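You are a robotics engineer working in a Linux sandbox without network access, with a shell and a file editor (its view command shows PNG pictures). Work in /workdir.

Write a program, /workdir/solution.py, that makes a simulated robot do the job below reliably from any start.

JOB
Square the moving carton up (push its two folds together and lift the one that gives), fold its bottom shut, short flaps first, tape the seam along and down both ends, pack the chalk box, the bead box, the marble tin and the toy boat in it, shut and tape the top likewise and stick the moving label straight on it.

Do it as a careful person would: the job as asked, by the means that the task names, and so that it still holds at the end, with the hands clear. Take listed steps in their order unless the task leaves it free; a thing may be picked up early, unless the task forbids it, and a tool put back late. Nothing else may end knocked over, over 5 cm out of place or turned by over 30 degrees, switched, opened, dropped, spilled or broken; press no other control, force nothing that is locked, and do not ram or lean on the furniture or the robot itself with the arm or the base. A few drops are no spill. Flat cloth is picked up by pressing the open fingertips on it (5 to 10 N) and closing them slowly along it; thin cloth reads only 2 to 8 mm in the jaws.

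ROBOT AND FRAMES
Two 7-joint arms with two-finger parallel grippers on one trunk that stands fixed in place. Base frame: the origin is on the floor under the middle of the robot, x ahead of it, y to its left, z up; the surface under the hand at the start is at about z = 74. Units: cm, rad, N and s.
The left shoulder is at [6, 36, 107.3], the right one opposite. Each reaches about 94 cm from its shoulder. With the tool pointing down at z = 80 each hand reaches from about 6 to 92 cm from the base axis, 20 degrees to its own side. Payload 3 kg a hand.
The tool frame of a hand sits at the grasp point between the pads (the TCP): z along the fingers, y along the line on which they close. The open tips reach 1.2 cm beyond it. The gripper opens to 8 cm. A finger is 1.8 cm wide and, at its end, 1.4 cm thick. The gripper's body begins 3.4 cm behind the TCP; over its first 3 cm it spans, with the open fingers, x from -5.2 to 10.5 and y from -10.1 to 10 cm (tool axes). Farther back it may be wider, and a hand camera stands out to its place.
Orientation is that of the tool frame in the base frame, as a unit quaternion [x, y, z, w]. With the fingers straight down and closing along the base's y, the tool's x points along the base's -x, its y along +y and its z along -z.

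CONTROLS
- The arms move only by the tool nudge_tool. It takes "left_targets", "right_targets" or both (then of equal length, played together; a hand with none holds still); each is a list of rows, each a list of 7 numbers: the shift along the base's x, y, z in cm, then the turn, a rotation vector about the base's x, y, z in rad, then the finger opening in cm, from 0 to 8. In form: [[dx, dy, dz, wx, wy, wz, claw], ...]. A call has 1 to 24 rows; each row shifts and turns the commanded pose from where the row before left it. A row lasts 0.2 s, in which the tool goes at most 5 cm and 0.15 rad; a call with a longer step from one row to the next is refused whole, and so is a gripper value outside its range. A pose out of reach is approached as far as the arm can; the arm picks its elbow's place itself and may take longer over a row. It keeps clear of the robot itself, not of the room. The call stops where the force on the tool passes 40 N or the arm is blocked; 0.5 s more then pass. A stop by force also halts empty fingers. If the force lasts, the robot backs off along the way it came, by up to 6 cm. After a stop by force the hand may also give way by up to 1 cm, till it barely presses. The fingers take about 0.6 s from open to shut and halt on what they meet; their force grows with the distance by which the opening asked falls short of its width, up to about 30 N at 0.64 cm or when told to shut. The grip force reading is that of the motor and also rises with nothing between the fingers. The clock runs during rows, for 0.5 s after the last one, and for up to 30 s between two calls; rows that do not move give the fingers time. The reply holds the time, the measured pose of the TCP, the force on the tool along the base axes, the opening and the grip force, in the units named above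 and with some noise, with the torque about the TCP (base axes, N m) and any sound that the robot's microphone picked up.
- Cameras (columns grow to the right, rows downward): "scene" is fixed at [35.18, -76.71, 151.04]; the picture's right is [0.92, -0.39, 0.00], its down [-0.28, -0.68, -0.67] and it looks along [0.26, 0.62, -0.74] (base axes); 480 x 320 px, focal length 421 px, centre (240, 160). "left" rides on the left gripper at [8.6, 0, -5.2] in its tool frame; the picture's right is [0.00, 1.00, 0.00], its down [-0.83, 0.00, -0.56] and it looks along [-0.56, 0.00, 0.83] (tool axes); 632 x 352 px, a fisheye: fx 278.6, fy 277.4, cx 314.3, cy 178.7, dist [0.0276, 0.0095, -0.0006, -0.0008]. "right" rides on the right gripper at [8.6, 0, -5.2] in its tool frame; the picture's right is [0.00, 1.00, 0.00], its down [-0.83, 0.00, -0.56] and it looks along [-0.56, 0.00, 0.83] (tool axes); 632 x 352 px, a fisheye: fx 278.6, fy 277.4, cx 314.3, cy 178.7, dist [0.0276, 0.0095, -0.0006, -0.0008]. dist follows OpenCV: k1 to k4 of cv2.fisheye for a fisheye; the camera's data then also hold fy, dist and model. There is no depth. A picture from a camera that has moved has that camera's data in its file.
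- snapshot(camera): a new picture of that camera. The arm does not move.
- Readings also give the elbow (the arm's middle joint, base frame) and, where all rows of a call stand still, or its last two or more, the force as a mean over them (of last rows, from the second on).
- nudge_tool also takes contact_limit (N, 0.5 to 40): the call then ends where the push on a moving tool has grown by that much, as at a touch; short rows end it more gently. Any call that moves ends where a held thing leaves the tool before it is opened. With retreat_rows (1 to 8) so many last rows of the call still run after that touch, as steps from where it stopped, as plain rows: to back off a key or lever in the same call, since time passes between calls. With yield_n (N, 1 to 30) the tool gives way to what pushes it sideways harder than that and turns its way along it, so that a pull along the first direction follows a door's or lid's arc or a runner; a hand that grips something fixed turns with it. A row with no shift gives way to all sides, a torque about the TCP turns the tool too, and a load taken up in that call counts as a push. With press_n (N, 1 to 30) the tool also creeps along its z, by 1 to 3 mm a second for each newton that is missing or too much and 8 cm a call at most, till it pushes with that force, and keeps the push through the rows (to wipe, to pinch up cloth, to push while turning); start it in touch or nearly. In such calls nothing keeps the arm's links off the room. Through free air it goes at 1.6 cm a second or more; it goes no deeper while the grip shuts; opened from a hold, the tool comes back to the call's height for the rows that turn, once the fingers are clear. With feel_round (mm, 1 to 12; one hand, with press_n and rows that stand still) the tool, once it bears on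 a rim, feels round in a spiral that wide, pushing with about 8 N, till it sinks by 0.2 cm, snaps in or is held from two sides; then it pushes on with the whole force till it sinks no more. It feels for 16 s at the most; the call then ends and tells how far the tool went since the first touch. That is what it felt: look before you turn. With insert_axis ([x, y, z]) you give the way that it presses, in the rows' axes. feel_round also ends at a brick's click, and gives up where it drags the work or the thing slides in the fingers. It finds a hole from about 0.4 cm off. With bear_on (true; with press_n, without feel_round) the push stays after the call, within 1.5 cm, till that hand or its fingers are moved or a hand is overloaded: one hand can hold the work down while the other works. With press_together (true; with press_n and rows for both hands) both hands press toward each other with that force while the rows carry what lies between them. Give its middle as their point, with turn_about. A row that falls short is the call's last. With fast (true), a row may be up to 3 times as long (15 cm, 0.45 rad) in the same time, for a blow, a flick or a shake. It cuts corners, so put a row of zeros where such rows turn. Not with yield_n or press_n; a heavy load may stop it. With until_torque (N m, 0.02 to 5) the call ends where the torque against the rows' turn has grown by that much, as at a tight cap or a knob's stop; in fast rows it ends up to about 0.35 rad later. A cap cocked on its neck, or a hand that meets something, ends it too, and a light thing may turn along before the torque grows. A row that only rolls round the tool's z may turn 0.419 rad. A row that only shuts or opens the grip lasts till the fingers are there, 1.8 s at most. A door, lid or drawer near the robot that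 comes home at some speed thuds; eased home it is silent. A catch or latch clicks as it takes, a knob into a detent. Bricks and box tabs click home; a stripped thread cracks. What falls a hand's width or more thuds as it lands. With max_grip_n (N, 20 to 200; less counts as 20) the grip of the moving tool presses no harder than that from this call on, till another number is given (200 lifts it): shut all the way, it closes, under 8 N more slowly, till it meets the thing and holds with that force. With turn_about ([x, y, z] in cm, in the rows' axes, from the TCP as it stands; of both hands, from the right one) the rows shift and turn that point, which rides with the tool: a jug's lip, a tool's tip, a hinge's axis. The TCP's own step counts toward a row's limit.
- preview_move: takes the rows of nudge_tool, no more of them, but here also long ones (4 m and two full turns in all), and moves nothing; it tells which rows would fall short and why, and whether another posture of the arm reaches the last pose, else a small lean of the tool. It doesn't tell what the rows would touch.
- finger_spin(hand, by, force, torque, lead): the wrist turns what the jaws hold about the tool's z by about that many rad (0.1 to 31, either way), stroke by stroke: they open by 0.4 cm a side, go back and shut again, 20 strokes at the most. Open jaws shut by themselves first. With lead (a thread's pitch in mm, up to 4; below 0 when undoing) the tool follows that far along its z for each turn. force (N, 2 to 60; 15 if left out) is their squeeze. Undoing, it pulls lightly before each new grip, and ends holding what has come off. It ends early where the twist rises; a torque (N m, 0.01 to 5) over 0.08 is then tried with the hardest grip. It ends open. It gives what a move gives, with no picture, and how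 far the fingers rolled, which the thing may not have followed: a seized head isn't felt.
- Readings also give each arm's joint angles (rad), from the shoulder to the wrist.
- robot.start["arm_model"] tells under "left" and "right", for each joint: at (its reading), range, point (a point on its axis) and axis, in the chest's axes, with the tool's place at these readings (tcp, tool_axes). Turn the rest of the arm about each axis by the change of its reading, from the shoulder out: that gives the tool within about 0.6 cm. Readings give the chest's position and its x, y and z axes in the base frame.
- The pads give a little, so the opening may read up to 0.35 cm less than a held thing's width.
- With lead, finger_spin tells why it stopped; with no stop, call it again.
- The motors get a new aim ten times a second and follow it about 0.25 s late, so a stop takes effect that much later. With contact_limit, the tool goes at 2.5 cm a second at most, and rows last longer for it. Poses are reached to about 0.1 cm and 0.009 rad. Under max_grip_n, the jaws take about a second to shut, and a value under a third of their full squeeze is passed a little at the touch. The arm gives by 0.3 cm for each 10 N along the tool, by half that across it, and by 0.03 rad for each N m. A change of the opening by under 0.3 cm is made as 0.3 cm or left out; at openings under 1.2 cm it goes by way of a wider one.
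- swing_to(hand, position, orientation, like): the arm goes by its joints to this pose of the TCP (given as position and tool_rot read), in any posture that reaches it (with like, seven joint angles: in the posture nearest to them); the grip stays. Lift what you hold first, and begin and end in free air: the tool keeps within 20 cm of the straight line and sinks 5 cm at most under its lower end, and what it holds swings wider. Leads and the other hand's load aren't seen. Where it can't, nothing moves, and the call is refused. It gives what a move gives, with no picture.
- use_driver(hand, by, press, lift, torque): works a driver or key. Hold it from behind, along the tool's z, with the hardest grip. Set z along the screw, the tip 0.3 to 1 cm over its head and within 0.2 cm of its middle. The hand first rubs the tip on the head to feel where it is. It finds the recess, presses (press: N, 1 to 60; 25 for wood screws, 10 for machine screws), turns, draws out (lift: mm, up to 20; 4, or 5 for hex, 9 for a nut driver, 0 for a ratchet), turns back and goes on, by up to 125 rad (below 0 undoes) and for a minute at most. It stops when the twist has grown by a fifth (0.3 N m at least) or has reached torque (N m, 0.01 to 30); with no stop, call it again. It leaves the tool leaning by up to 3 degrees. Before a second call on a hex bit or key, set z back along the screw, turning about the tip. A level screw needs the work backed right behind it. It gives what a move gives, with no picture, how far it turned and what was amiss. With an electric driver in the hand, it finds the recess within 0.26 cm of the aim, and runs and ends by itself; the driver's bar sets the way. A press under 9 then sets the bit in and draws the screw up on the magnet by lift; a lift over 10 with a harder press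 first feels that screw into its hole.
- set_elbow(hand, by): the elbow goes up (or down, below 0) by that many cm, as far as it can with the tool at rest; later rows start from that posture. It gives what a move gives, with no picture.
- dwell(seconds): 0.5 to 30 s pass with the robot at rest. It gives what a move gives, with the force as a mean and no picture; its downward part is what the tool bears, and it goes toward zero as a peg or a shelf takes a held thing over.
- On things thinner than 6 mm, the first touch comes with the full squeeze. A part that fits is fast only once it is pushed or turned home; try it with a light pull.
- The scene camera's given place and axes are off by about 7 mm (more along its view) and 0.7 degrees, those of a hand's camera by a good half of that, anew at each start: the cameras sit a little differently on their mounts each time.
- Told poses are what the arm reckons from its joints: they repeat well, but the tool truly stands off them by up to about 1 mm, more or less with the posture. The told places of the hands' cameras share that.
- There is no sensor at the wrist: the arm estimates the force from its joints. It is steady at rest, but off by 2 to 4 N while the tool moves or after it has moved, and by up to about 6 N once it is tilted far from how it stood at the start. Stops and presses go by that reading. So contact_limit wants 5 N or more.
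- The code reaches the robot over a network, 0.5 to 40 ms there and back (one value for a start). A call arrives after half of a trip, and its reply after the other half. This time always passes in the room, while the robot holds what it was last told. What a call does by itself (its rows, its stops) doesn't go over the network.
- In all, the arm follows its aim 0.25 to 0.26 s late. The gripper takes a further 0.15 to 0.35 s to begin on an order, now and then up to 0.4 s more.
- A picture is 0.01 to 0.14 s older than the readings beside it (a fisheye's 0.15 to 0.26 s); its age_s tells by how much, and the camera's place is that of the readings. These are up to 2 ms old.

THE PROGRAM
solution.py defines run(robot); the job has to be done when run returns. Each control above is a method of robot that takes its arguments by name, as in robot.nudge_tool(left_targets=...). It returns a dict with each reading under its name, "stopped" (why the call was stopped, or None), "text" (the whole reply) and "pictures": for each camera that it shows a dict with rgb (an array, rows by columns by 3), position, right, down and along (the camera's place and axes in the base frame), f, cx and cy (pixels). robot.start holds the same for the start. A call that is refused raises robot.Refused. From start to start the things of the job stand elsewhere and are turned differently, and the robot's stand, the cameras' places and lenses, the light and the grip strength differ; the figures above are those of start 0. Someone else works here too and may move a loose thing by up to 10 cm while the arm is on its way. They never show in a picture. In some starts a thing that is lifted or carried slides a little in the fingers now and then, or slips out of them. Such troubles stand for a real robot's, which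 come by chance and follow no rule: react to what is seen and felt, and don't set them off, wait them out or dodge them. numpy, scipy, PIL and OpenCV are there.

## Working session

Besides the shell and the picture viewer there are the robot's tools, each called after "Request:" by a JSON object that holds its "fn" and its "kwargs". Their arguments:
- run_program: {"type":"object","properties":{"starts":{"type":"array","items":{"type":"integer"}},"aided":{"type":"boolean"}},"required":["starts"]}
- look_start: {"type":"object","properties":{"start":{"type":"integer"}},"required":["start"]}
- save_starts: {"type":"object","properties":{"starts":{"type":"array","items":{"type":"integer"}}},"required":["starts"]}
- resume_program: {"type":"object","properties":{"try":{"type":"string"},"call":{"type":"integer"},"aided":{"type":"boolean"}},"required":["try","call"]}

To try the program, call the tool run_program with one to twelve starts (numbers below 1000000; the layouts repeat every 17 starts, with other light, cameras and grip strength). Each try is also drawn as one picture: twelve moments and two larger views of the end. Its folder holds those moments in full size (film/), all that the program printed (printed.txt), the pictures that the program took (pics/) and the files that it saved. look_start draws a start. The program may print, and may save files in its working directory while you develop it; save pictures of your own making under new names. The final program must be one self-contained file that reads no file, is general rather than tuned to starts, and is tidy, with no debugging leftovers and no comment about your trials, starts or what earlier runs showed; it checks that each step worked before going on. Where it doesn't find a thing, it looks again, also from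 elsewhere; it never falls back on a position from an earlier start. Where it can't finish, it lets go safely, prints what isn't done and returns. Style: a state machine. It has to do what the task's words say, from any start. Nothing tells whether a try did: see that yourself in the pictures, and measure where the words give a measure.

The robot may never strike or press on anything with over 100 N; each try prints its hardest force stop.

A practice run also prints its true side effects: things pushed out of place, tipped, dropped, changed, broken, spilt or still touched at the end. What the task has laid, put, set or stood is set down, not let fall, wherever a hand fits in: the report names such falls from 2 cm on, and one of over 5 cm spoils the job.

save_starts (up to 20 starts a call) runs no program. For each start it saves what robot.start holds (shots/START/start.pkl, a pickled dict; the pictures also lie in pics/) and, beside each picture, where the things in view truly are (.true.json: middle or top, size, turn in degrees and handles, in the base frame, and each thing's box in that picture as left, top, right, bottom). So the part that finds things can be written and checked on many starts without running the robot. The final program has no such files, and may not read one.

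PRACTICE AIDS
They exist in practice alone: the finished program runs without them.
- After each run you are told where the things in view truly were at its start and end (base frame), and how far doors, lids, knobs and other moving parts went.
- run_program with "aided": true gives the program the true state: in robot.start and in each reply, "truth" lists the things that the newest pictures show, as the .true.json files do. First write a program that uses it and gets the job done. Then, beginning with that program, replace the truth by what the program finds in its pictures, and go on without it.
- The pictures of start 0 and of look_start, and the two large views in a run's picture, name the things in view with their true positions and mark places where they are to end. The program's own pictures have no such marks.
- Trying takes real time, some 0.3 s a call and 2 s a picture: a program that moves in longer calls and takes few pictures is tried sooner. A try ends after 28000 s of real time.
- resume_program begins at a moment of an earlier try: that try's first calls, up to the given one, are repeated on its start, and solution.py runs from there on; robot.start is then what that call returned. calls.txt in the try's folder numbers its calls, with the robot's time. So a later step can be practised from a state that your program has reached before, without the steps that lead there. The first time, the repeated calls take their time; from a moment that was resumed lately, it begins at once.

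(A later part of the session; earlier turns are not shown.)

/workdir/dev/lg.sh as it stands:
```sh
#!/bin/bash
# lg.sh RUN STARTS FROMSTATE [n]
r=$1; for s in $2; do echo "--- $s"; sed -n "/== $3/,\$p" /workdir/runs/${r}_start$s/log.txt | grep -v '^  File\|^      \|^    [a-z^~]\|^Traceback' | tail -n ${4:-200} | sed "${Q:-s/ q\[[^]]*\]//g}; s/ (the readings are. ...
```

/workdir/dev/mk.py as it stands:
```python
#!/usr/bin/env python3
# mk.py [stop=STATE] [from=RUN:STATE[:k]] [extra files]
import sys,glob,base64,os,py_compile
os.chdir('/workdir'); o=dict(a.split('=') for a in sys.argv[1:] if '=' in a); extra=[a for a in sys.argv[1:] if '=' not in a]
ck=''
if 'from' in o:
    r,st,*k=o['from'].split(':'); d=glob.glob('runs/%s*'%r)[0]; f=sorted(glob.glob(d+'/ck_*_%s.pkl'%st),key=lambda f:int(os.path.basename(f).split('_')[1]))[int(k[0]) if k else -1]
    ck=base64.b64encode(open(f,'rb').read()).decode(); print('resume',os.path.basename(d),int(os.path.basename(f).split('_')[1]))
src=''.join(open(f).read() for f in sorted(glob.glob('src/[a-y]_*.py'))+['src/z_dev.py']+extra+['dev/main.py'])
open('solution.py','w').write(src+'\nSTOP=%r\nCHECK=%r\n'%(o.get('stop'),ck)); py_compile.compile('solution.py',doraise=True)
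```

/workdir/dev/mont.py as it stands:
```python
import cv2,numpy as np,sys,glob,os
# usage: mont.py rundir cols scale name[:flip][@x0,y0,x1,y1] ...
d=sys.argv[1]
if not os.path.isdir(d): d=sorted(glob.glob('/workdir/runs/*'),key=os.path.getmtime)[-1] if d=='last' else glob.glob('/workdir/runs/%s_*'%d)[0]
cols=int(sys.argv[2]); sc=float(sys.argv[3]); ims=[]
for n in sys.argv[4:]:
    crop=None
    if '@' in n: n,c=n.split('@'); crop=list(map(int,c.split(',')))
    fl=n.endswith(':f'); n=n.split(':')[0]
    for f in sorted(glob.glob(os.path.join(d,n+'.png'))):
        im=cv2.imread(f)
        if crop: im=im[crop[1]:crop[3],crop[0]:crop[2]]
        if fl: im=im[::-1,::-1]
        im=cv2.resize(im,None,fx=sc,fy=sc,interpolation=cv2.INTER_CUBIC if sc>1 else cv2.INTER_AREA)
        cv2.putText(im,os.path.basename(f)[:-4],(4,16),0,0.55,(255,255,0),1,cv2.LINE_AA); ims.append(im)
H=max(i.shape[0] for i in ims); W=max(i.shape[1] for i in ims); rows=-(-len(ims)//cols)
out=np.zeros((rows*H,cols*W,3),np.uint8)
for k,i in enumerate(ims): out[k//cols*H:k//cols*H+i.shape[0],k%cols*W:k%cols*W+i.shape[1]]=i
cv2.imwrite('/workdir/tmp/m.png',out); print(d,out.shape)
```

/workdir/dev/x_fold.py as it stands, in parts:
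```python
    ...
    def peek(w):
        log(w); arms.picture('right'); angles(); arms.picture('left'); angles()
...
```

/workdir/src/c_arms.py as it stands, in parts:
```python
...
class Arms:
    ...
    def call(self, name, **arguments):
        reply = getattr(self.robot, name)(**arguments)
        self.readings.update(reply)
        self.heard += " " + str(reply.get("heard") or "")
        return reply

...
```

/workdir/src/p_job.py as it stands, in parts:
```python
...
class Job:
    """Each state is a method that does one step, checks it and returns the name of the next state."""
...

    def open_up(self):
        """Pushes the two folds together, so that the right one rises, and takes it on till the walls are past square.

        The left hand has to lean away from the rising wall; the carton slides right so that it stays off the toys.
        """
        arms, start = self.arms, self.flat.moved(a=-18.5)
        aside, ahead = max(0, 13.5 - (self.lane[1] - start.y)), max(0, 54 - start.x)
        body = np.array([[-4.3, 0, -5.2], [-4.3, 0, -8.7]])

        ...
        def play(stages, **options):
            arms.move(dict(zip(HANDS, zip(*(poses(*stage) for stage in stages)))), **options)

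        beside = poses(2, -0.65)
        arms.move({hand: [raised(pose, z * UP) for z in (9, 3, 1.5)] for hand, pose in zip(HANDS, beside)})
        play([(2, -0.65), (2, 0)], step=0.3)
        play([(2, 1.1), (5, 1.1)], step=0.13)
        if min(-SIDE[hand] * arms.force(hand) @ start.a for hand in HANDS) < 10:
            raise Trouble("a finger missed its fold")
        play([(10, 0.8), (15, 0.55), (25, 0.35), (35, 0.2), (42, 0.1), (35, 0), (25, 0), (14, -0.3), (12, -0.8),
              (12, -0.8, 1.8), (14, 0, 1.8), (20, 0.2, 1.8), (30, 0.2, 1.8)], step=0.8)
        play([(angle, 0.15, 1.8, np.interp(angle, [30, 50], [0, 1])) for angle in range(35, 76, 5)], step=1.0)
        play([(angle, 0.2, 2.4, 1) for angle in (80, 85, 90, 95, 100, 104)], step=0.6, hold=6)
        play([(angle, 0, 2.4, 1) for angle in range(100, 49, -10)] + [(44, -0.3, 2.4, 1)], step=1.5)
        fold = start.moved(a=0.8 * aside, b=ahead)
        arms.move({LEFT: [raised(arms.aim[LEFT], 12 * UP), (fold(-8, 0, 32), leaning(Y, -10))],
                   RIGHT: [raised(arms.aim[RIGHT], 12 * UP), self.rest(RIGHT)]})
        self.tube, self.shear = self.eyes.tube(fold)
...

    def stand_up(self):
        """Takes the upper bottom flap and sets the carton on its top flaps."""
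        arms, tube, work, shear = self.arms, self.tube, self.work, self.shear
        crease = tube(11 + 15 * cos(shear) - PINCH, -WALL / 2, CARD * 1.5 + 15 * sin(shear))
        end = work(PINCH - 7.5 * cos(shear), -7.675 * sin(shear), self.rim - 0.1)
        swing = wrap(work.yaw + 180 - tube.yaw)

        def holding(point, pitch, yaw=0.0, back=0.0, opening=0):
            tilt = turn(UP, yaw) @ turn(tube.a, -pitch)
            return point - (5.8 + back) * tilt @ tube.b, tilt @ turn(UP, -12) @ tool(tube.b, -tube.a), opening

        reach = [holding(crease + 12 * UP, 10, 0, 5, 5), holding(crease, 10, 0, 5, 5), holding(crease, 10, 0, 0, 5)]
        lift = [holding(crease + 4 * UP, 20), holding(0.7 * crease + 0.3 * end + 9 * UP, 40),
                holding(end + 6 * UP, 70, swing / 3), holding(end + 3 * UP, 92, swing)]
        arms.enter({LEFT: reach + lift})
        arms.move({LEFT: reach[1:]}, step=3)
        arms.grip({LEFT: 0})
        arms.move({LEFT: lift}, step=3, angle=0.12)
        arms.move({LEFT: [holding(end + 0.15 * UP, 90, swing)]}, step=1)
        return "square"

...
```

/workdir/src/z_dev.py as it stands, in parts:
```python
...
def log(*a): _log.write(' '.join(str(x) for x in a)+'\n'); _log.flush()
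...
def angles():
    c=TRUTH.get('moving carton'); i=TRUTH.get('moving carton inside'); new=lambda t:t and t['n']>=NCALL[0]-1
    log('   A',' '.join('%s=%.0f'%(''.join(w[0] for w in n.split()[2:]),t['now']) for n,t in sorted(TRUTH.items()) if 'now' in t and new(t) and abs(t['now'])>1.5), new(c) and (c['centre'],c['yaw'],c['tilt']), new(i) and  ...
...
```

```bash
cd /workdir; dev/lg.sh 059 "34 35 36 37 38 40" survey 5;  Q='s/xx//' dev/lg.sh 059 "42" open_up 9; grep -h "Error\|Trouble" runs/059*/log.txt | cut -c1-200
```

```text
--- 34
#26 58s L[52.4 1.2 76.2] F[0.9 4.6 -0.5] o5.0 R[51.9 -23.9 87.5] F[-0.6 -5.0 1.6] o5.0 
#27 61s L[52.6 6.1 75.7] F[-0.1 -0.3 1.6] o5.0 R[51.8 -29.7 83.4] F[-0.5 -1.3 0.0] o5.0 
#28 65s L[53.2 8.1 96.8] F[0.1 0.5 0.0] o5.0 R[50.9 -35.3 102.8] F[0.4 0.2 0.4] o5.0 right hand out of reach: row 14 (row 14: joint 2, 7 at its end (1 is at the shoulder); short by 0.8 cm and 0.14 rad
<run_path>.Trouble: a move ended early (out of reach)

--- 35
#25 55s L[59.9 -4.7 76.2] F[0.1 2.8 -1.8] o5.0 R[59.8 -29.7 87.5] F[1.7 -3.4 1.3] o5.0 
#26 57s L[59.9 0.0 75.8] F[0.2 -0.1 0.4] o5.0 R[59.8 -35.7 83.4] F[0.8 -1.6 0.6] o5.0 
#27 62s L[60.5 2.1 96.8] F[-0.4 0.4 -0.1] o5.0 R[58.1 -41.1 103.1] F[0.2 1.5 0.9] o5.0 right hand out of reach: row 14 (row 14: joint 2, 7 at its end (1 is at the shoulder); short by 0.7 cm and 0.105 
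<run_path>.Trouble: a move ended early (out of reach)

--- 36
   toy [42.6 28.9 -3.6]
   T chalk box {'centre': [42.5, 29.0, 76.4], 'yaw': -4.0, 'tilt': 0}
#170 335s L[42.6 28.8 81.5] F[0.1 -0.6 -0.5] o7.4 left hand out of reach: row 5 (row 5: joint 3, 5 at its end (1 is at the shoulder); short by 2.2 cm and 0.017 rad)
<run_path>.Trouble: a move ended early (out of reach)

--- 37
#27 60s L[52.5 16.8 76.2] F[2.0 7.6 -2.1] o5.0 R[51.8 -8.5 87.4] F[-1.8 -7.0 -0.5] o5.0 
#28 62s L[52.6 21.5 75.7] F[1.1 -0.1 -0.4] o5.0 R[51.7 -14.3 83.2] F[0.4 1.1 -2.1] o5.0 
#29 67s L[53.1 23.0 94.4] F[-0.4 0.4 -1.4] o5.0 R[51.1 -18.2 100.6] F[-0.7 -0.5 -1.8] o5.0 right hand out of reach: row 11 (row 11: joint 2, 7 at its end (1 is at the shoulder); short by 0.7 cm and 0.
<run_path>.Trouble: a move ended early (out of reach)

--- 38
#31 66s L[52.7 11.7 76.1] F[0.2 7.0 0.8] o5.0 R[52.6 -13.4 87.6] F[-0.9 -6.6 1.8] o5.0 
#32 69s L[52.7 16.2 75.7] F[1.7 0.5 -1.2] o5.0 R[52.6 -19.5 83.3] F[1.1 -2.4 2.5] o5.0 
#33 72s L[53.2 18.0 95.1] F[1.0 -0.9 0.5] o5.0 R[51.6 -24.1 101.5] F[-0.9 -1.1 2.2] o5.0 right hand out of reach: row 12 (row 12: joint 2, 7 at its end (1 is at the shoulder); short by 0.7 cm and 0.12
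<run_path>.Trouble: a move ended early (out of reach)

--- 40
#28 62s L[54.0 5.0 76.1] F[0.5 1.1 1.7] o5.0 R[53.9 -20.1 87.5] F[-1.7 -6.6 -0.3] o5.0 
#29 65s L[54.0 9.2 75.7] F[-0.5 -1.7 0.9] o5.0 R[54.0 -26.5 83.4] F[-0.3 -1.5 -0.4] o5.0 
#30 70s L[54.6 11.2 96.0] F[-0.2 -1.5 0.8] o5.0 R[52.2 -31.4 102.3] F[0.0 -1.4 -1.2] o5.0 right hand out of reach: row 13 (row 13: joint 2, 7 at its end (1 is at the shoulder); short by 0.5 cm and 0.0
<run_path>.Trouble: a move ended early (out of reach)

--- 42
#21 36s L[58.5 5.7 75.4] F[1.4 0.4 -1.7] o5.0 q[-0.4 1.1 0.9 1.9 -1.1 0.9 -0.4] R[58.4 -33.2 75.9] F[-0.9 -0.7 0.4] o4.9 q[0.3 0.6 -0.2 2.2 0.6 0.4 1.1] 
#22 40s L[58.7 5.5 75.4] F[0.7 21.8 2.9] o5.0 q[-0.3 1.1 0.9 1.9 -1.1 0.9 -0.4] R[58.5 -33.1 76.7] F[-1.5 -22.1 1.2] o4.9 q[0.4 0.5 -0.3 2.2 0.6 0.4 1.2] 
#23 45s L[58.5 5.8 75.6] F[0.3 0.6 -1.0] o5.0 q[-0.4 1.1 0.9 1.9 -1.1 0.9 -0.4] R[58.4 -32.7 80.4] F[0.1 -0.4 -0.3] o4.9 q[0.4 0.4 -0.3 2.3 0.5 0.5 1.2] 
#24 49s L[58.5 5.8 75.6] F[1.6 10.8 -1.3] o5.0 q[-0.4 1.1 0.9 1.9 -1.1 0.9 -0.4] R[58.5 -31.8 81.2] F[-1.2 -9.2 1.0] o4.9 q[0.4 0.4 -0.3 2.3 0.5 0.5 1.3] 
#25 53s L[58.6 0.5 76.2] F[0.3 14.2 -0.2] o5.0 q[-0.5 1.3 1.0 1.9 -1.1 0.5 -0.5] R[58.6 -29.2 89.3] F[-2.3 -11.8 23.6] o5.0 q[0.5 0.2 -0.4 2.3 0.3 0.6 1.4] 
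#26 54s L[58.7 0.6 76.1] F[0.8 1.1 -0.8] o5.0 q[-0.5 1.3 1.0 1.9 -1.1 0.5 -0.5] R[58.8 -28.4 89.7] F[1.2 -2.1 2.1] o4.9 q[0.5 0.2 -0.4 2.3 0.3 0.6 1.5] stopped in row 4 (right hand): the force on the 
(state) if hasattr(job,'step') else getattr(job,state)()
<run_path>.Trouble: a move ended early (stopped in row 4 (right hand): the force on the tool passed its limit at 44 N

    raise Trouble("a move ended early (%s)" % (reply["stopped"] or "out of reach"))
<run_path>.Trouble: a move ended early (out of reach)
    raise Trouble("a move ended early (%s)" % (reply["stopped"] or "out of reach"))
<run_path>.Trouble: a move ended early (out of reach)
    raise Trouble("a move ended early (%s)" % (reply["stopped"] or "out of reach"))
<run_path>.Trouble: a move ended early (out of reach)
    raise Trouble("a move ended early (%s)" % (reply["stopped"] or "out of reach"))
<run_path>.Trouble: a move ended early (out of reach)
    raise Trouble("a move ended early (%s)" % (reply["stopped"] or "out of reach"))
<run_path>.Trouble: a move ended early (out of reach)
    raise Trouble("a move ended early (%s)" % (reply["stopped"] or "out of reach"))
<run_path>.Trouble: a move ended early (out of reach)
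    raise Trouble("a move ended early (%s)" % (reply["stopped"] or "out of reach"))
<run_path>.Trouble: a move ended early (stopped in row 4 (right hand): the force on the tool passed its limit at 44 N (the readings are from after the stop); the commanded pose is now the measured one
```

```bash
cd /workdir; for s in 34 35 36 37 38 39 40 42; do echo "--$s"; sed -n '/== open_up/,/== stand/p' runs/059_start$s/log.txt | sed 's/ q\[[^]]*\]//g; s/ o[45]\.[0-9]//g' | grep '^#' | sed -n '3p;5,7p' | cut -c1-110;  grep -B4 "== open_up" runs/059_start$s/log.txt | grep "fit\|A "| tail -2; done; python3 dev/mont.py runs/059_start42/film 3 0.8 '09*' '1*'
```

```text
--34
#22 41s L[49.1 12.0 75.4] F[-1.4 25.2 5.7] R[48.3 -26.8 76.7] F[0.0 -26.6 1.5] 
#24 50s L[49.1 12.2 75.6] F[0.6 11.0 0.1] R[48.3 -25.4 81.1] F[0.4 -12.6 3.8] 
#25 54s L[52.5 1.2 76.2] F[0.2 2.7 -0.5] R[51.8 -27.4 88.1] F[0.7 -3.3 1.6] 
#26 58s L[52.4 1.2 76.2] F[0.9 4.6 -0.5] R[51.9 -23.9 87.5] F[-0.6 -5.0 1.6] 
   fit [49.9 -7.3 -91.2] 0.93
   A bw=178 lw=2 ([50.2, 0.2, 74.2], -91.0, 0) [45.7, 0.3, 81.8]
--35
#21 37s L[60.1 5.7 75.4] F[-2.0 23.4 4.7] R[59.9 -33.0 76.7] F[-1.4 -23.6 -0.1] 
#23 46s L[60.0 6.0 75.6] F[-0.1 9.3 -0.5] R[59.9 -31.6 81.2] F[1.7 -11.0 2.0] 
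#24 51s L[59.9 -4.7 76.2] F[-0.5 1.0 -2.3] R[59.8 -33.3 88.1] F[0.1 -3.3 1.3] 
#25 55s L[59.9 -4.7 76.2] F[0.1 2.8 -1.8] R[59.8 -29.7 87.5] F[1.7 -3.4 1.3] 
   fit [61.1 -13.5 -90.1] 0.92
   A bw=178 lw=2 rw=2 ([61.5, -6.1, 74.2], -90.0, 0) [57.1, -6.1, 81.8]
--36
#25 50s L[42.2 19.6 75.4] F[-3.4 26.3 4.4] R[42.3 -19.0 76.8] F[0.0 -26.3 0.6] 
#27 58s L[42.1 19.9 75.6] F[-2.2 11.9 -1.0] R[42.2 -17.6 81.2] F[0.3 -11.9 1.7] 
#28 64s L[52.7 11.4 76.2] F[0.2 2.2 -2.8] R[52.9 -17.2 88.1] F[1.3 -2.6 0.0] 
#29 67s L[52.7 11.4 76.2] F[2.1 3.2 -0.2] R[52.9 -13.6 87.5] F[0.2 -4.5 -0.8] 
   fit [43.4 0.5 -89.8] 0.88
   A bw=178 lw=2 ([43.5, 7.8, 74.2], -90.0, 0) [39.1, 7.8, 81.8]
--37
#23 42s L[50.4 27.4 75.4] F[1.0 25.5 3.4] R[49.3 -11.4 76.4] F[-1.1 -24.5 -0.7] 
#25 51s L[50.3 27.6 75.7] F[0.5 10.5 -1.2] R[49.4 -10.0 81.0] F[-1.0 -9.8 1.2] 
#26 56s L[52.5 16.7 76.2] F[0.0 4.0 -2.5] R[51.7 -12.0 88.0] F[-0.1 -3.6 -0.3] 
#27 60s L[52.5 16.8 76.2] F[2.0 7.6 -2.1] R[51.8 -8.5 87.4] F[-1.8 -7.0 -0.5] 
   fit [51.0 8.0 -91.4] 0.92
   A bw=178 lw=2 ([51.3, 15.7, 74.2], -92.0, 0) [46.9, 15.8, 81.8]
--38
#26 47s L[45.3 21.8 75.3] F[-1.4 27.7 5.0] R[45.1 -17.0 76.7] F[-0.7 -27.5 -0.8] 
#28 56s L[45.2 22.1 75.5] F[0.5 10.9 -0.8] R[45.0 -15.6 81.1] F[3.6 -13.8 2.4] 
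#29 61s L[52.7 11.6 76.1] F[0.2 3.7 0.7] R[52.6 -18.1 87.8] F[-0.3 -5.9 1.7] 
#30 62s L[52.7 11.8 76.2] F[0.1 3.9 0.7] R[52.7 -16.9 88.1] F[1.2 -4.3 0.1] 
   fit [46.4 2.5 -90.0] 0.94
   A bw=178 lw=2 ([46.4, 10.1, 74.2], -90.0, 0) [42.0, 10.1, 81.8]
--39
#23 43s L[42.9 7.1 75.4] F[-4.4 28.4 5.8] R[42.8 -31.6 76.7] F[2.9 -27.2 2.2] 
#25 52s L[42.8 7.4 75.6] F[-0.5 12.6 0.4] R[42.9 -30.2 81.1] F[2.7 -10.7 4.2] 
#26 56s L[52.7 3.6 76.2] F[0.4 0.8 -2.6] R[53.0 -24.9 88.1] F[2.2 -1.0 3.1] 
#27 60s L[52.8 3.7 76.2] F[0.1 5.4 -2.5] R[53.0 -21.5 87.5] F[1.2 -3.0 0.1] 
   fit [44.1 -12.1 -89.7] 0.93
   A bw=178 lw=2 ([44.2, -4.6, 74.2], -90.0, 0) [39.7, -4.6, 81.8]
--40
#24 45s L[54.2 14.3 75.3] F[-0.7 21.9 2.7] R[54.0 -24.4 76.7] F[-1.2 -23.6 -2.3] 
#26 54s L[54.0 14.6 75.5] F[0.4 7.6 1.1] R[54.0 -23.0 81.1] F[1.2 -9.7 0.3] 
#27 59s L[54.0 4.9 76.1] F[-2.2 0.3 -1.2] R[54.0 -23.6 88.1] F[-0.5 -5.4 2.6] 
#28 62s L[54.0 5.0 76.1] F[0.5 1.1 1.7] R[53.9 -20.1 87.5] F[-1.7 -6.6 -0.3] 
   fit [55.2 -5.0 -90.0] 0.92
   A bw=178 lw=2 ([55.4, 2.7, 74.2], -91.0, 0) [50.9, 2.7, 81.8]
--42
#22 40s L[58.7 5.5 75.4] F[0.7 21.8 2.9] R[58.5 -33.1 76.7] F[-1.5 -22.1 1.2] 
#24 49s L[58.5 5.8 75.6] F[1.6 10.8 -1.3] R[58.5 -31.8 81.2] F[-1.2 -9.2 1.0] 
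#25 53s L[58.6 0.5 76.2] F[0.3 14.2 -0.2] R[58.6 -29.2 89.3] F[-2.3 -11.8 23.6] 
#26 54s L[58.7 0.6 76.1] F[0.8 1.1 -0.8] R[58.8 -28.4 89.7] F[1.2 -2.1 2.1] stopped in row 4 (right hand): the
   fit [59.7 -13.7 -89.9] 0.88
   A bw=178 lw=2 ([59.9, -6.1, 74.2], -90.0, 0) [55.4, -6.1, 81.8]
runs/059_start42/film (320, 1536, 3)
```

View /workdir/tmp/m.png

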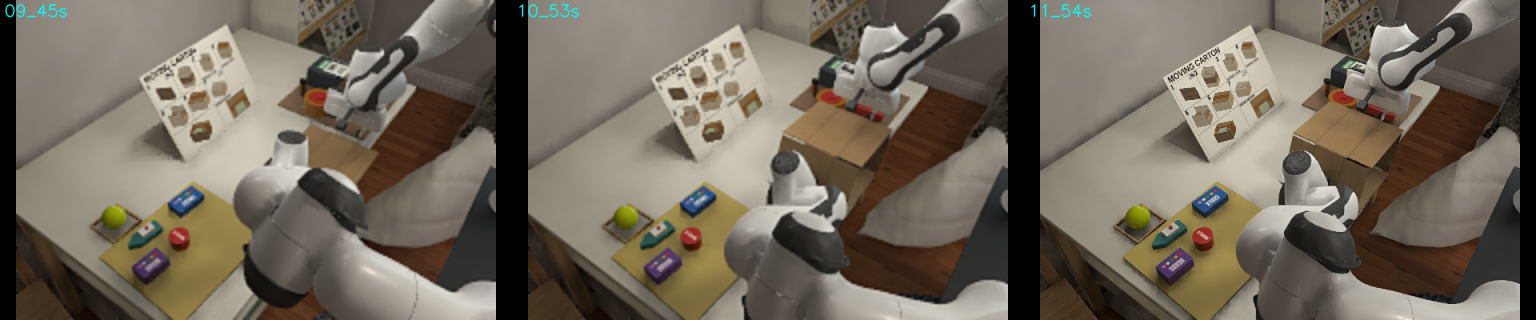

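```bash
cd /workdir; python3 - <<'E'
import re
s=open('src/p_job.py').read()
i=s.index('    def open_up('); j=s.index('    def stand_up(')
body='\n'.join(l[4:] for l in s[i:j].split('\n'))
a=body.index('    play([(10, 0.8)')
body=body[:a]+'''    def peek(w): arms.call('snapshot',camera='right'); log(w); angles()
    for st in [[(10, 0.8), (15, 0.55)], [(25, 0.35)], [(35, 0.2), (42, 0.1)], [(35, 0), (25, 0)], [(14, -0.3), (12, -0.8)],
          [(12, -0.8, 1.8), (14, 0, 1.8)], [(20, 0.2, 1.8)], [(30, 0.2, 1.8)]]:
        play(st,step=0.8); peek(st)
    for ang in (40,50,60):
        play([(angle, 0.15, 1.8, np.interp(angle, [30, 50], [0, 1])) for angle in (ang-5,ang)], step=1.0); peek(ang)
    r=arms.robot.preview_move(right_targets=[[0,0,12,0,0,0,5],[0,-10,15,0,0,3.1,5],[0,0,-10,0,0,0,5]]); log(r)
    r=arms.robot.preview_move(right_targets=[[0,0,12,0,0,0,5],[0,0,3,0,0,0,5]],left_targets=[[0,0,12,0,0,0,5],[80,0,3,0,0,0,5]]); log(r)
    r=arms.robot.preview_move(right_targets=[[0,0,12,0,0,0,5]]); log(r)
Job.open_up=open_up
'''
open('dev/x_open.py','w').write(body)
E
python3 dev/mk.py from=059_start42:open_up dev/x_open.py
```

```text
resume 059_start42 19
```

Request:
{"fn": "resume_program", "kwargs": {"try": "059_start42", "call": 19, "aided": true}}

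```text
start 42: the program ran to its end; ended at 56 s after 28 calls; force stops 0; side effects: carton right is still touched; carton back is still touched; carton left is still touched; picture: runs/060_start42/film.png
truly, at the start (base frame, cm): moving carton middle [71.0, -7.5, 74.2], turned -90.0 degrees; chalk box middle [83.8, 19.6, 76.4], turned 84.0 degrees; moving carton inside top [66.5, -7.5, 81.8], turned -90.0 degrees; bead box middle [76.2, 41.0, 76.8], turned 84.0 degrees; marble tin middle [76.1, 30.8, 76.8], turned -3.0 degrees; toy boat middle [84.9, 35.1, 77.0], turned 83.0 degrees; moving label middle [79.0, -59.8, 82.6], turned -90.0 degrees; moving carton back bottom flap middle [62.1, -22.5, 75.1], turned to 0.0 degrees (shut 90.0, open 0.0); moving carton front bottom flap middle [62.1, -7.5, 74.2], turned to 0.0 degrees (shut 90.0, open 0.0); moving carton left bottom flap middle [62.5, -4.0, 74.8], turned to 0.0 degrees (shut 90.0, open 0.0); moving carton back wall middle [71.0, -22.5, 75.1], turned to 178.0 degrees (shut 90.0, open 0.0); moving carton left wall middle [71.0, -4.0, 74.8], turned to 2.0 degrees (shut 90.0, open 0.0)
truly, at the end (base frame, cm): moving carton middle [60.0, -11.8, 74.5], turned -90.0 degrees; chalk box middle [83.8, 19.6, 76.4], turned 84.0 degrees; moving carton inside top [55.6, -12.0, 82.2], turned -90.0 degrees; bead box middle [76.2, 41.0, 76.8], turned 84.0 degrees; marble tin middle [76.1, 30.8, 76.8], turned -3.0 degrees; toy boat middle [84.9, 35.1, 77.0], turned 83.0 degrees; moving label middle [79.0, -59.8, 82.6], turned -90.0 degrees; moving carton left wall middle [60.0, -5.3, 81.0], turned to 53.5 degrees (shut 90.0, open 0.0); moving carton left bottom flap middle [51.5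, -5.3, 81.0], turned to 0.0 degrees (shut 90.0, open 0.0); moving carton right bottom flap middle [51.5, -27.5, 80.1], turned to 0.0 degrees (shut 90.0, open 0.0); moving carton back wall middle [60.0, -21.1, 86.7], turned to 126.6 degrees (shut 90.0, open 0.0); moving carton left top flap middle [68.5, -5.3, 81.0], turned to 0.0 degrees (shut 90.0, open 0.0); moving carton back bottom flap middle [51.1, -21.1, 86.6], turned to 0.0 degrees (shut 90.0, open 0.0); moving carton front bottom flap middle [51.2, -11.8, 74.5], turned to 0.2 degrees (shut 90.0, open 0.0); moving carton back top flap middle [68.9, -21.1, 86.7], turned to 0.0 degrees (shut 90.0, open 0.0); moving carton front top flap middle [68.9, -11.8, 74.5], turned to 0.1 degrees (shut 90.0, open 0.0)
truly, parts that move: moving carton back bottom flap turns from 90 (shut) to 0 (open) degrees: 0 at the start, 0 to 0 on the way, 0 at the end; moving carton front bottom flap turns from 90 (shut) to 0 (open) degrees: 0 at the start, 0 to 0.2 on the way, 0.2 at the end; moving carton left bottom flap turns from 90 (shut) to 0 (open) degrees: 0 at the start, 0 to 0 on the way, 0 at the end; moving carton back wall turns from 90 (shut) to 0 (open) degrees: 178 at the start, 126.6 to 178 on the way, 126.6 at the end; moving carton left wall turns from 90 (shut) to 0 (open) degrees: 2 at the start, 2 to 53.5 on the way, 53.5 at the end; moving carton back top flap turns from 90 (shut) to 0 (open) degrees: 0 at the start, 0 to 0 on the way, 0 at the end; moving carton front top flap turns from 90 (shut) to 0 (open) degrees: 0 at the start, 0 to 0.1 on the way, 0.1 at the end; moving carton left top flap turns from 90 (shut) to 0 (open) degrees: 0 at the start, 0 to 0 on the way, 0 at the end
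```

```bash
cd /workdir; W=900 dev/lg.sh 060 42 open_up | sed 's/ o[45]\.[0-9]//g' | grep -v '^\[(\|^[456]0'; cd runs/060_start42; ls pics | head -20; python3 /workdir/dev/mont.py pics 4 0.5 '*right'
```

```text
--- 42
== open_up 19 32s
#20 34s L[58.4 6.3 76.8] F[-0.4 0.0 -0.1] R[58.3 -33.9 77.4] F[0.9 0.9 0.5] 
#21 36s L[58.4 5.6 75.4] F[1.1 -0.6 -1.7] R[58.4 -33.3 75.9] F[-0.8 -1.4 0.7] 
#22 40s L[58.7 5.5 75.4] F[0.0 20.7 2.6] R[58.5 -33.1 76.8] F[-0.9 -20.9 0.1] 
#23 41s L[58.6 5.5 75.4] F[0.8 8.3 -2.5] R[58.4 -32.8 79.3] F[0.8 -10.9 -1.3] 
   A bw=166 lw=14 ([60.0, -6.3, 74.3], -90.0, 1) [55.5, -6.3, 82.0]
#25 42s L[58.5 5.7 75.5] F[1.3 8.1 -3.4] R[58.4 -32.2 81.8] F[-0.9 -10.9 0.5] 
   A bw=165 lw=15 ([59.9, -6.1, 75.0], -90.0, 4) [55.5, -5.6, 82.6]
#27 44s L[58.4 5.7 75.6] F[0.1 3.6 -2.4] R[58.4 -29.9 85.5] F[-0.5 -3.6 -1.7] 
   A bw=144 lw=36 ([59.9, -6.2, 74.7], -90.0, 2) [55.4, -6.0, 82.4]
#29 46s L[58.5 5.6 75.7] F[0.0 0.5 -1.7] R[58.4 -32.1 81.7] F[-0.1 -0.5 -0.7] 
   A bw=159 lw=21 ([59.9, -6.3, 74.4], -90.0, 2) [55.3, -6.2, 82.0]
#31 48s L[58.5 6.4 75.5] F[1.5 -0.8 -0.1] R[58.4 -33.9 78.5] F[-1.3 -0.2 -1.2] 
   A bw=171 lw=9 ([59.9, -6.3, 74.2], -90.0, 0) [55.5, -6.3, 81.8]
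#33 49s L[58.5 5.6 75.6] F[1.1 -0.2 -0.2] R[58.4 -33.0 77.2] F[0.1 -1.1 -0.6] 
   A bw=171 lw=9 ([59.9, -6.2, 74.2], -90.0, 0) [55.4, -6.2, 81.8]
#35 50s L[58.5 5.7 75.6] F[1.2 5.7 -0.4] R[58.5 -32.6 78.8] F[-1.6 -7.0 -1.5] 
   A bw=167 lw=13 ([59.9, -6.1, 74.2], -90.0, 0) [55.5, -6.1, 81.9]
#37 52s L[58.5 5.8 75.7] F[0.6 7.9 -1.4] R[58.4 -31.8 81.2] F[-0.3 -8.7 -0.8] 
   A bw=157 lw=23 ([60.0, -6.1, 74.2], -90.0, 0) [55.5, -6.1, 81.9]
#39 53s L[58.5 4.8 75.6] F[1.1 11.5 -0.9] R[58.4 -31.7 83.5] F[1.7 -9.3 3.0] 
   A bw=148 lw=32 ([60.0, -7.1, 74.2], -90.0, 0) [55.5, -7.1, 81.9]
#41 55s L[58.6 1.4 75.7] F[0.2 15.7 -0.7] R[58.5 -33.6 85.5] F[1.4 -11.0 6.4] 
   A bw=137 lw=43 ([60.0, -10.6, 74.3], -90.0, 1) [55.6, -10.7, 82.0]
#43 56s L[58.6 0.4 76.0] F[-0.6 17.2 0.2] R[58.6 -32.9 87.2] F[-0.5 -15.1 12.6] 
   A bw=127 lw=54 ([60.0, -11.8, 74.5], -90.0, 2) [55.6, -12.0, 82.2]
{'stopped': None, 'text': 'every row is in reach', 'every row is in reach': '', 'truth': [{'name': 'moving carton', 'centre': [60.0, -11.8, 74.5], 'size': [22.0, 10.1, 0.4], 'yaw': -90.0, 'tilt': 2, 'foot_top_z': [74.0, 75.0]}, {'name': 'chalk box', 'centre': [83.8, 19.6, 76.4], 'size': [9.2, 5.4, 2.6], 'yaw': 84.0, 'tilt': 0, 'foot_top_z': [75.1, 77.7]}, {'name': 'moving carton inside', 'top': [55.6, -12.0, 82.2], 'size': [20.8, 13.8], 'yaw': -90.0}, {'name': 'bead box', 'centre': [76.2, 41.0, 76.8], 'size': [7.8, 5.0, 3.4], 'yaw': 84.0, 'tilt': 0, 'foot_top_z': [75.1, 78.5]}, {'name': 'marble tin', 'centre': [76.1, 30.8, 76.8], 'size': [5.4, 5.4, 3.5], 'yaw': -3.0, 'tilt': 0, 'foot_top_z': [75.1, 78.6]}, {'name': 'toy boat', 'centre': [84.9, 35.1, 77.0], 'size': [10.2, 4.0, 3.9], 'yaw': 83.0, 'tilt': 0, 'foot_top_z': [75.1, 79.0]}, {'name': 'moving label', 'centre': [79.0, -59.8, 82.6]
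{'stopped': None, 'text': 'left hand would fall short: row 2 (row 2: the arm is stretched; short by 58.2 cm and 0.0 rad; no clear posture reaches the last pose from here)', 'left hand would fall short': 'row 2 (row 2: the arm is stretched; short by 58.2 cm and 0.0 rad; no clear posture reaches the last pose from here)', 'truth': [{'name': 'moving carton', 'centre': [60.0, -11.8, 74.5], 'size': [22.0, 10.1, 0.4], 'yaw': -90.0, 'tilt': 2, 'foot_top_z': [74.0, 75.0]}, {'name': 'chalk box', 'centre': [83.8, 19.6, 76.4], 'size': [9.2, 5.4, 2.6], 'yaw': 84.0, 'tilt': 0, 'foot_top_z': [75.1, 77.7]}, {'name': 'moving carton inside', 'top': [55.6, -12.0, 82.2], 'size': [20.8, 13.8], 'yaw': -90.0}, {'name': 'bead box', 'centre': [76.2, 41.0, 76.8], 'size': [7.8, 5.0, 3.4], 'yaw': 84.0, 'tilt': 0, 'foot_top_z': [75.1, 78.5]}, {'name': 'marble tin', 'centre': [76.1, 30.8, 76.8], 'size': [5.4, 5.4, 3
{'stopped': None, 'text': 'every row is in reach', 'every row is in reach': '', 'truth': [{'name': 'moving carton', 'centre': [60.0, -11.8, 74.5], 'size': [22.0, 10.1, 0.4], 'yaw': -90.0, 'tilt': 2, 'foot_top_z': [74.0, 75.0]}, {'name': 'chalk box', 'centre': [83.8, 19.6, 76.4], 'size': [9.2, 5.4, 2.6], 'yaw': 84.0, 'tilt': 0, 'foot_top_z': [75.1, 77.7]}, {'name': 'moving carton inside', 'top': [55.6, -12.0, 82.2], 'size': [20.8, 13.8], 'yaw': -90.0}, {'name': 'bead box', 'centre': [76.2, 41.0, 76.8], 'size': [7.8, 5.0, 3.4], 'yaw': 84.0, 'tilt': 0, 'foot_top_z': [75.1, 78.5]}, {'name': 'marble tin', 'centre': [76.1, 30.8, 76.8], 'size': [5.4, 5.4, 3.5], 'yaw': -3.0, 'tilt': 0, 'foot_top_z': [75.1, 78.6]}, {'name': 'toy boat', 'centre': [84.9, 35.1, 77.0], 'size': [10.2, 4.0, 3.9], 'yaw': 83.0, 'tilt': 0, 'foot_top_z': [75.1, 79.0]}, {'name': 'moving label', 'centre': [79.0, -59.8, 82.6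]
025_right.json
025_right.png
031_right.json
031_right.png
034_right.json
034_right.png
036_right.json
036_right.png
038_right.json
038_right.png
041_right.json
041_right.png
043_right.json
043_right.png
045_right.json
045_right.png
047_right.json
047_right.png
050_right.json
050_right.png
pics (528, 1264, 3)
```

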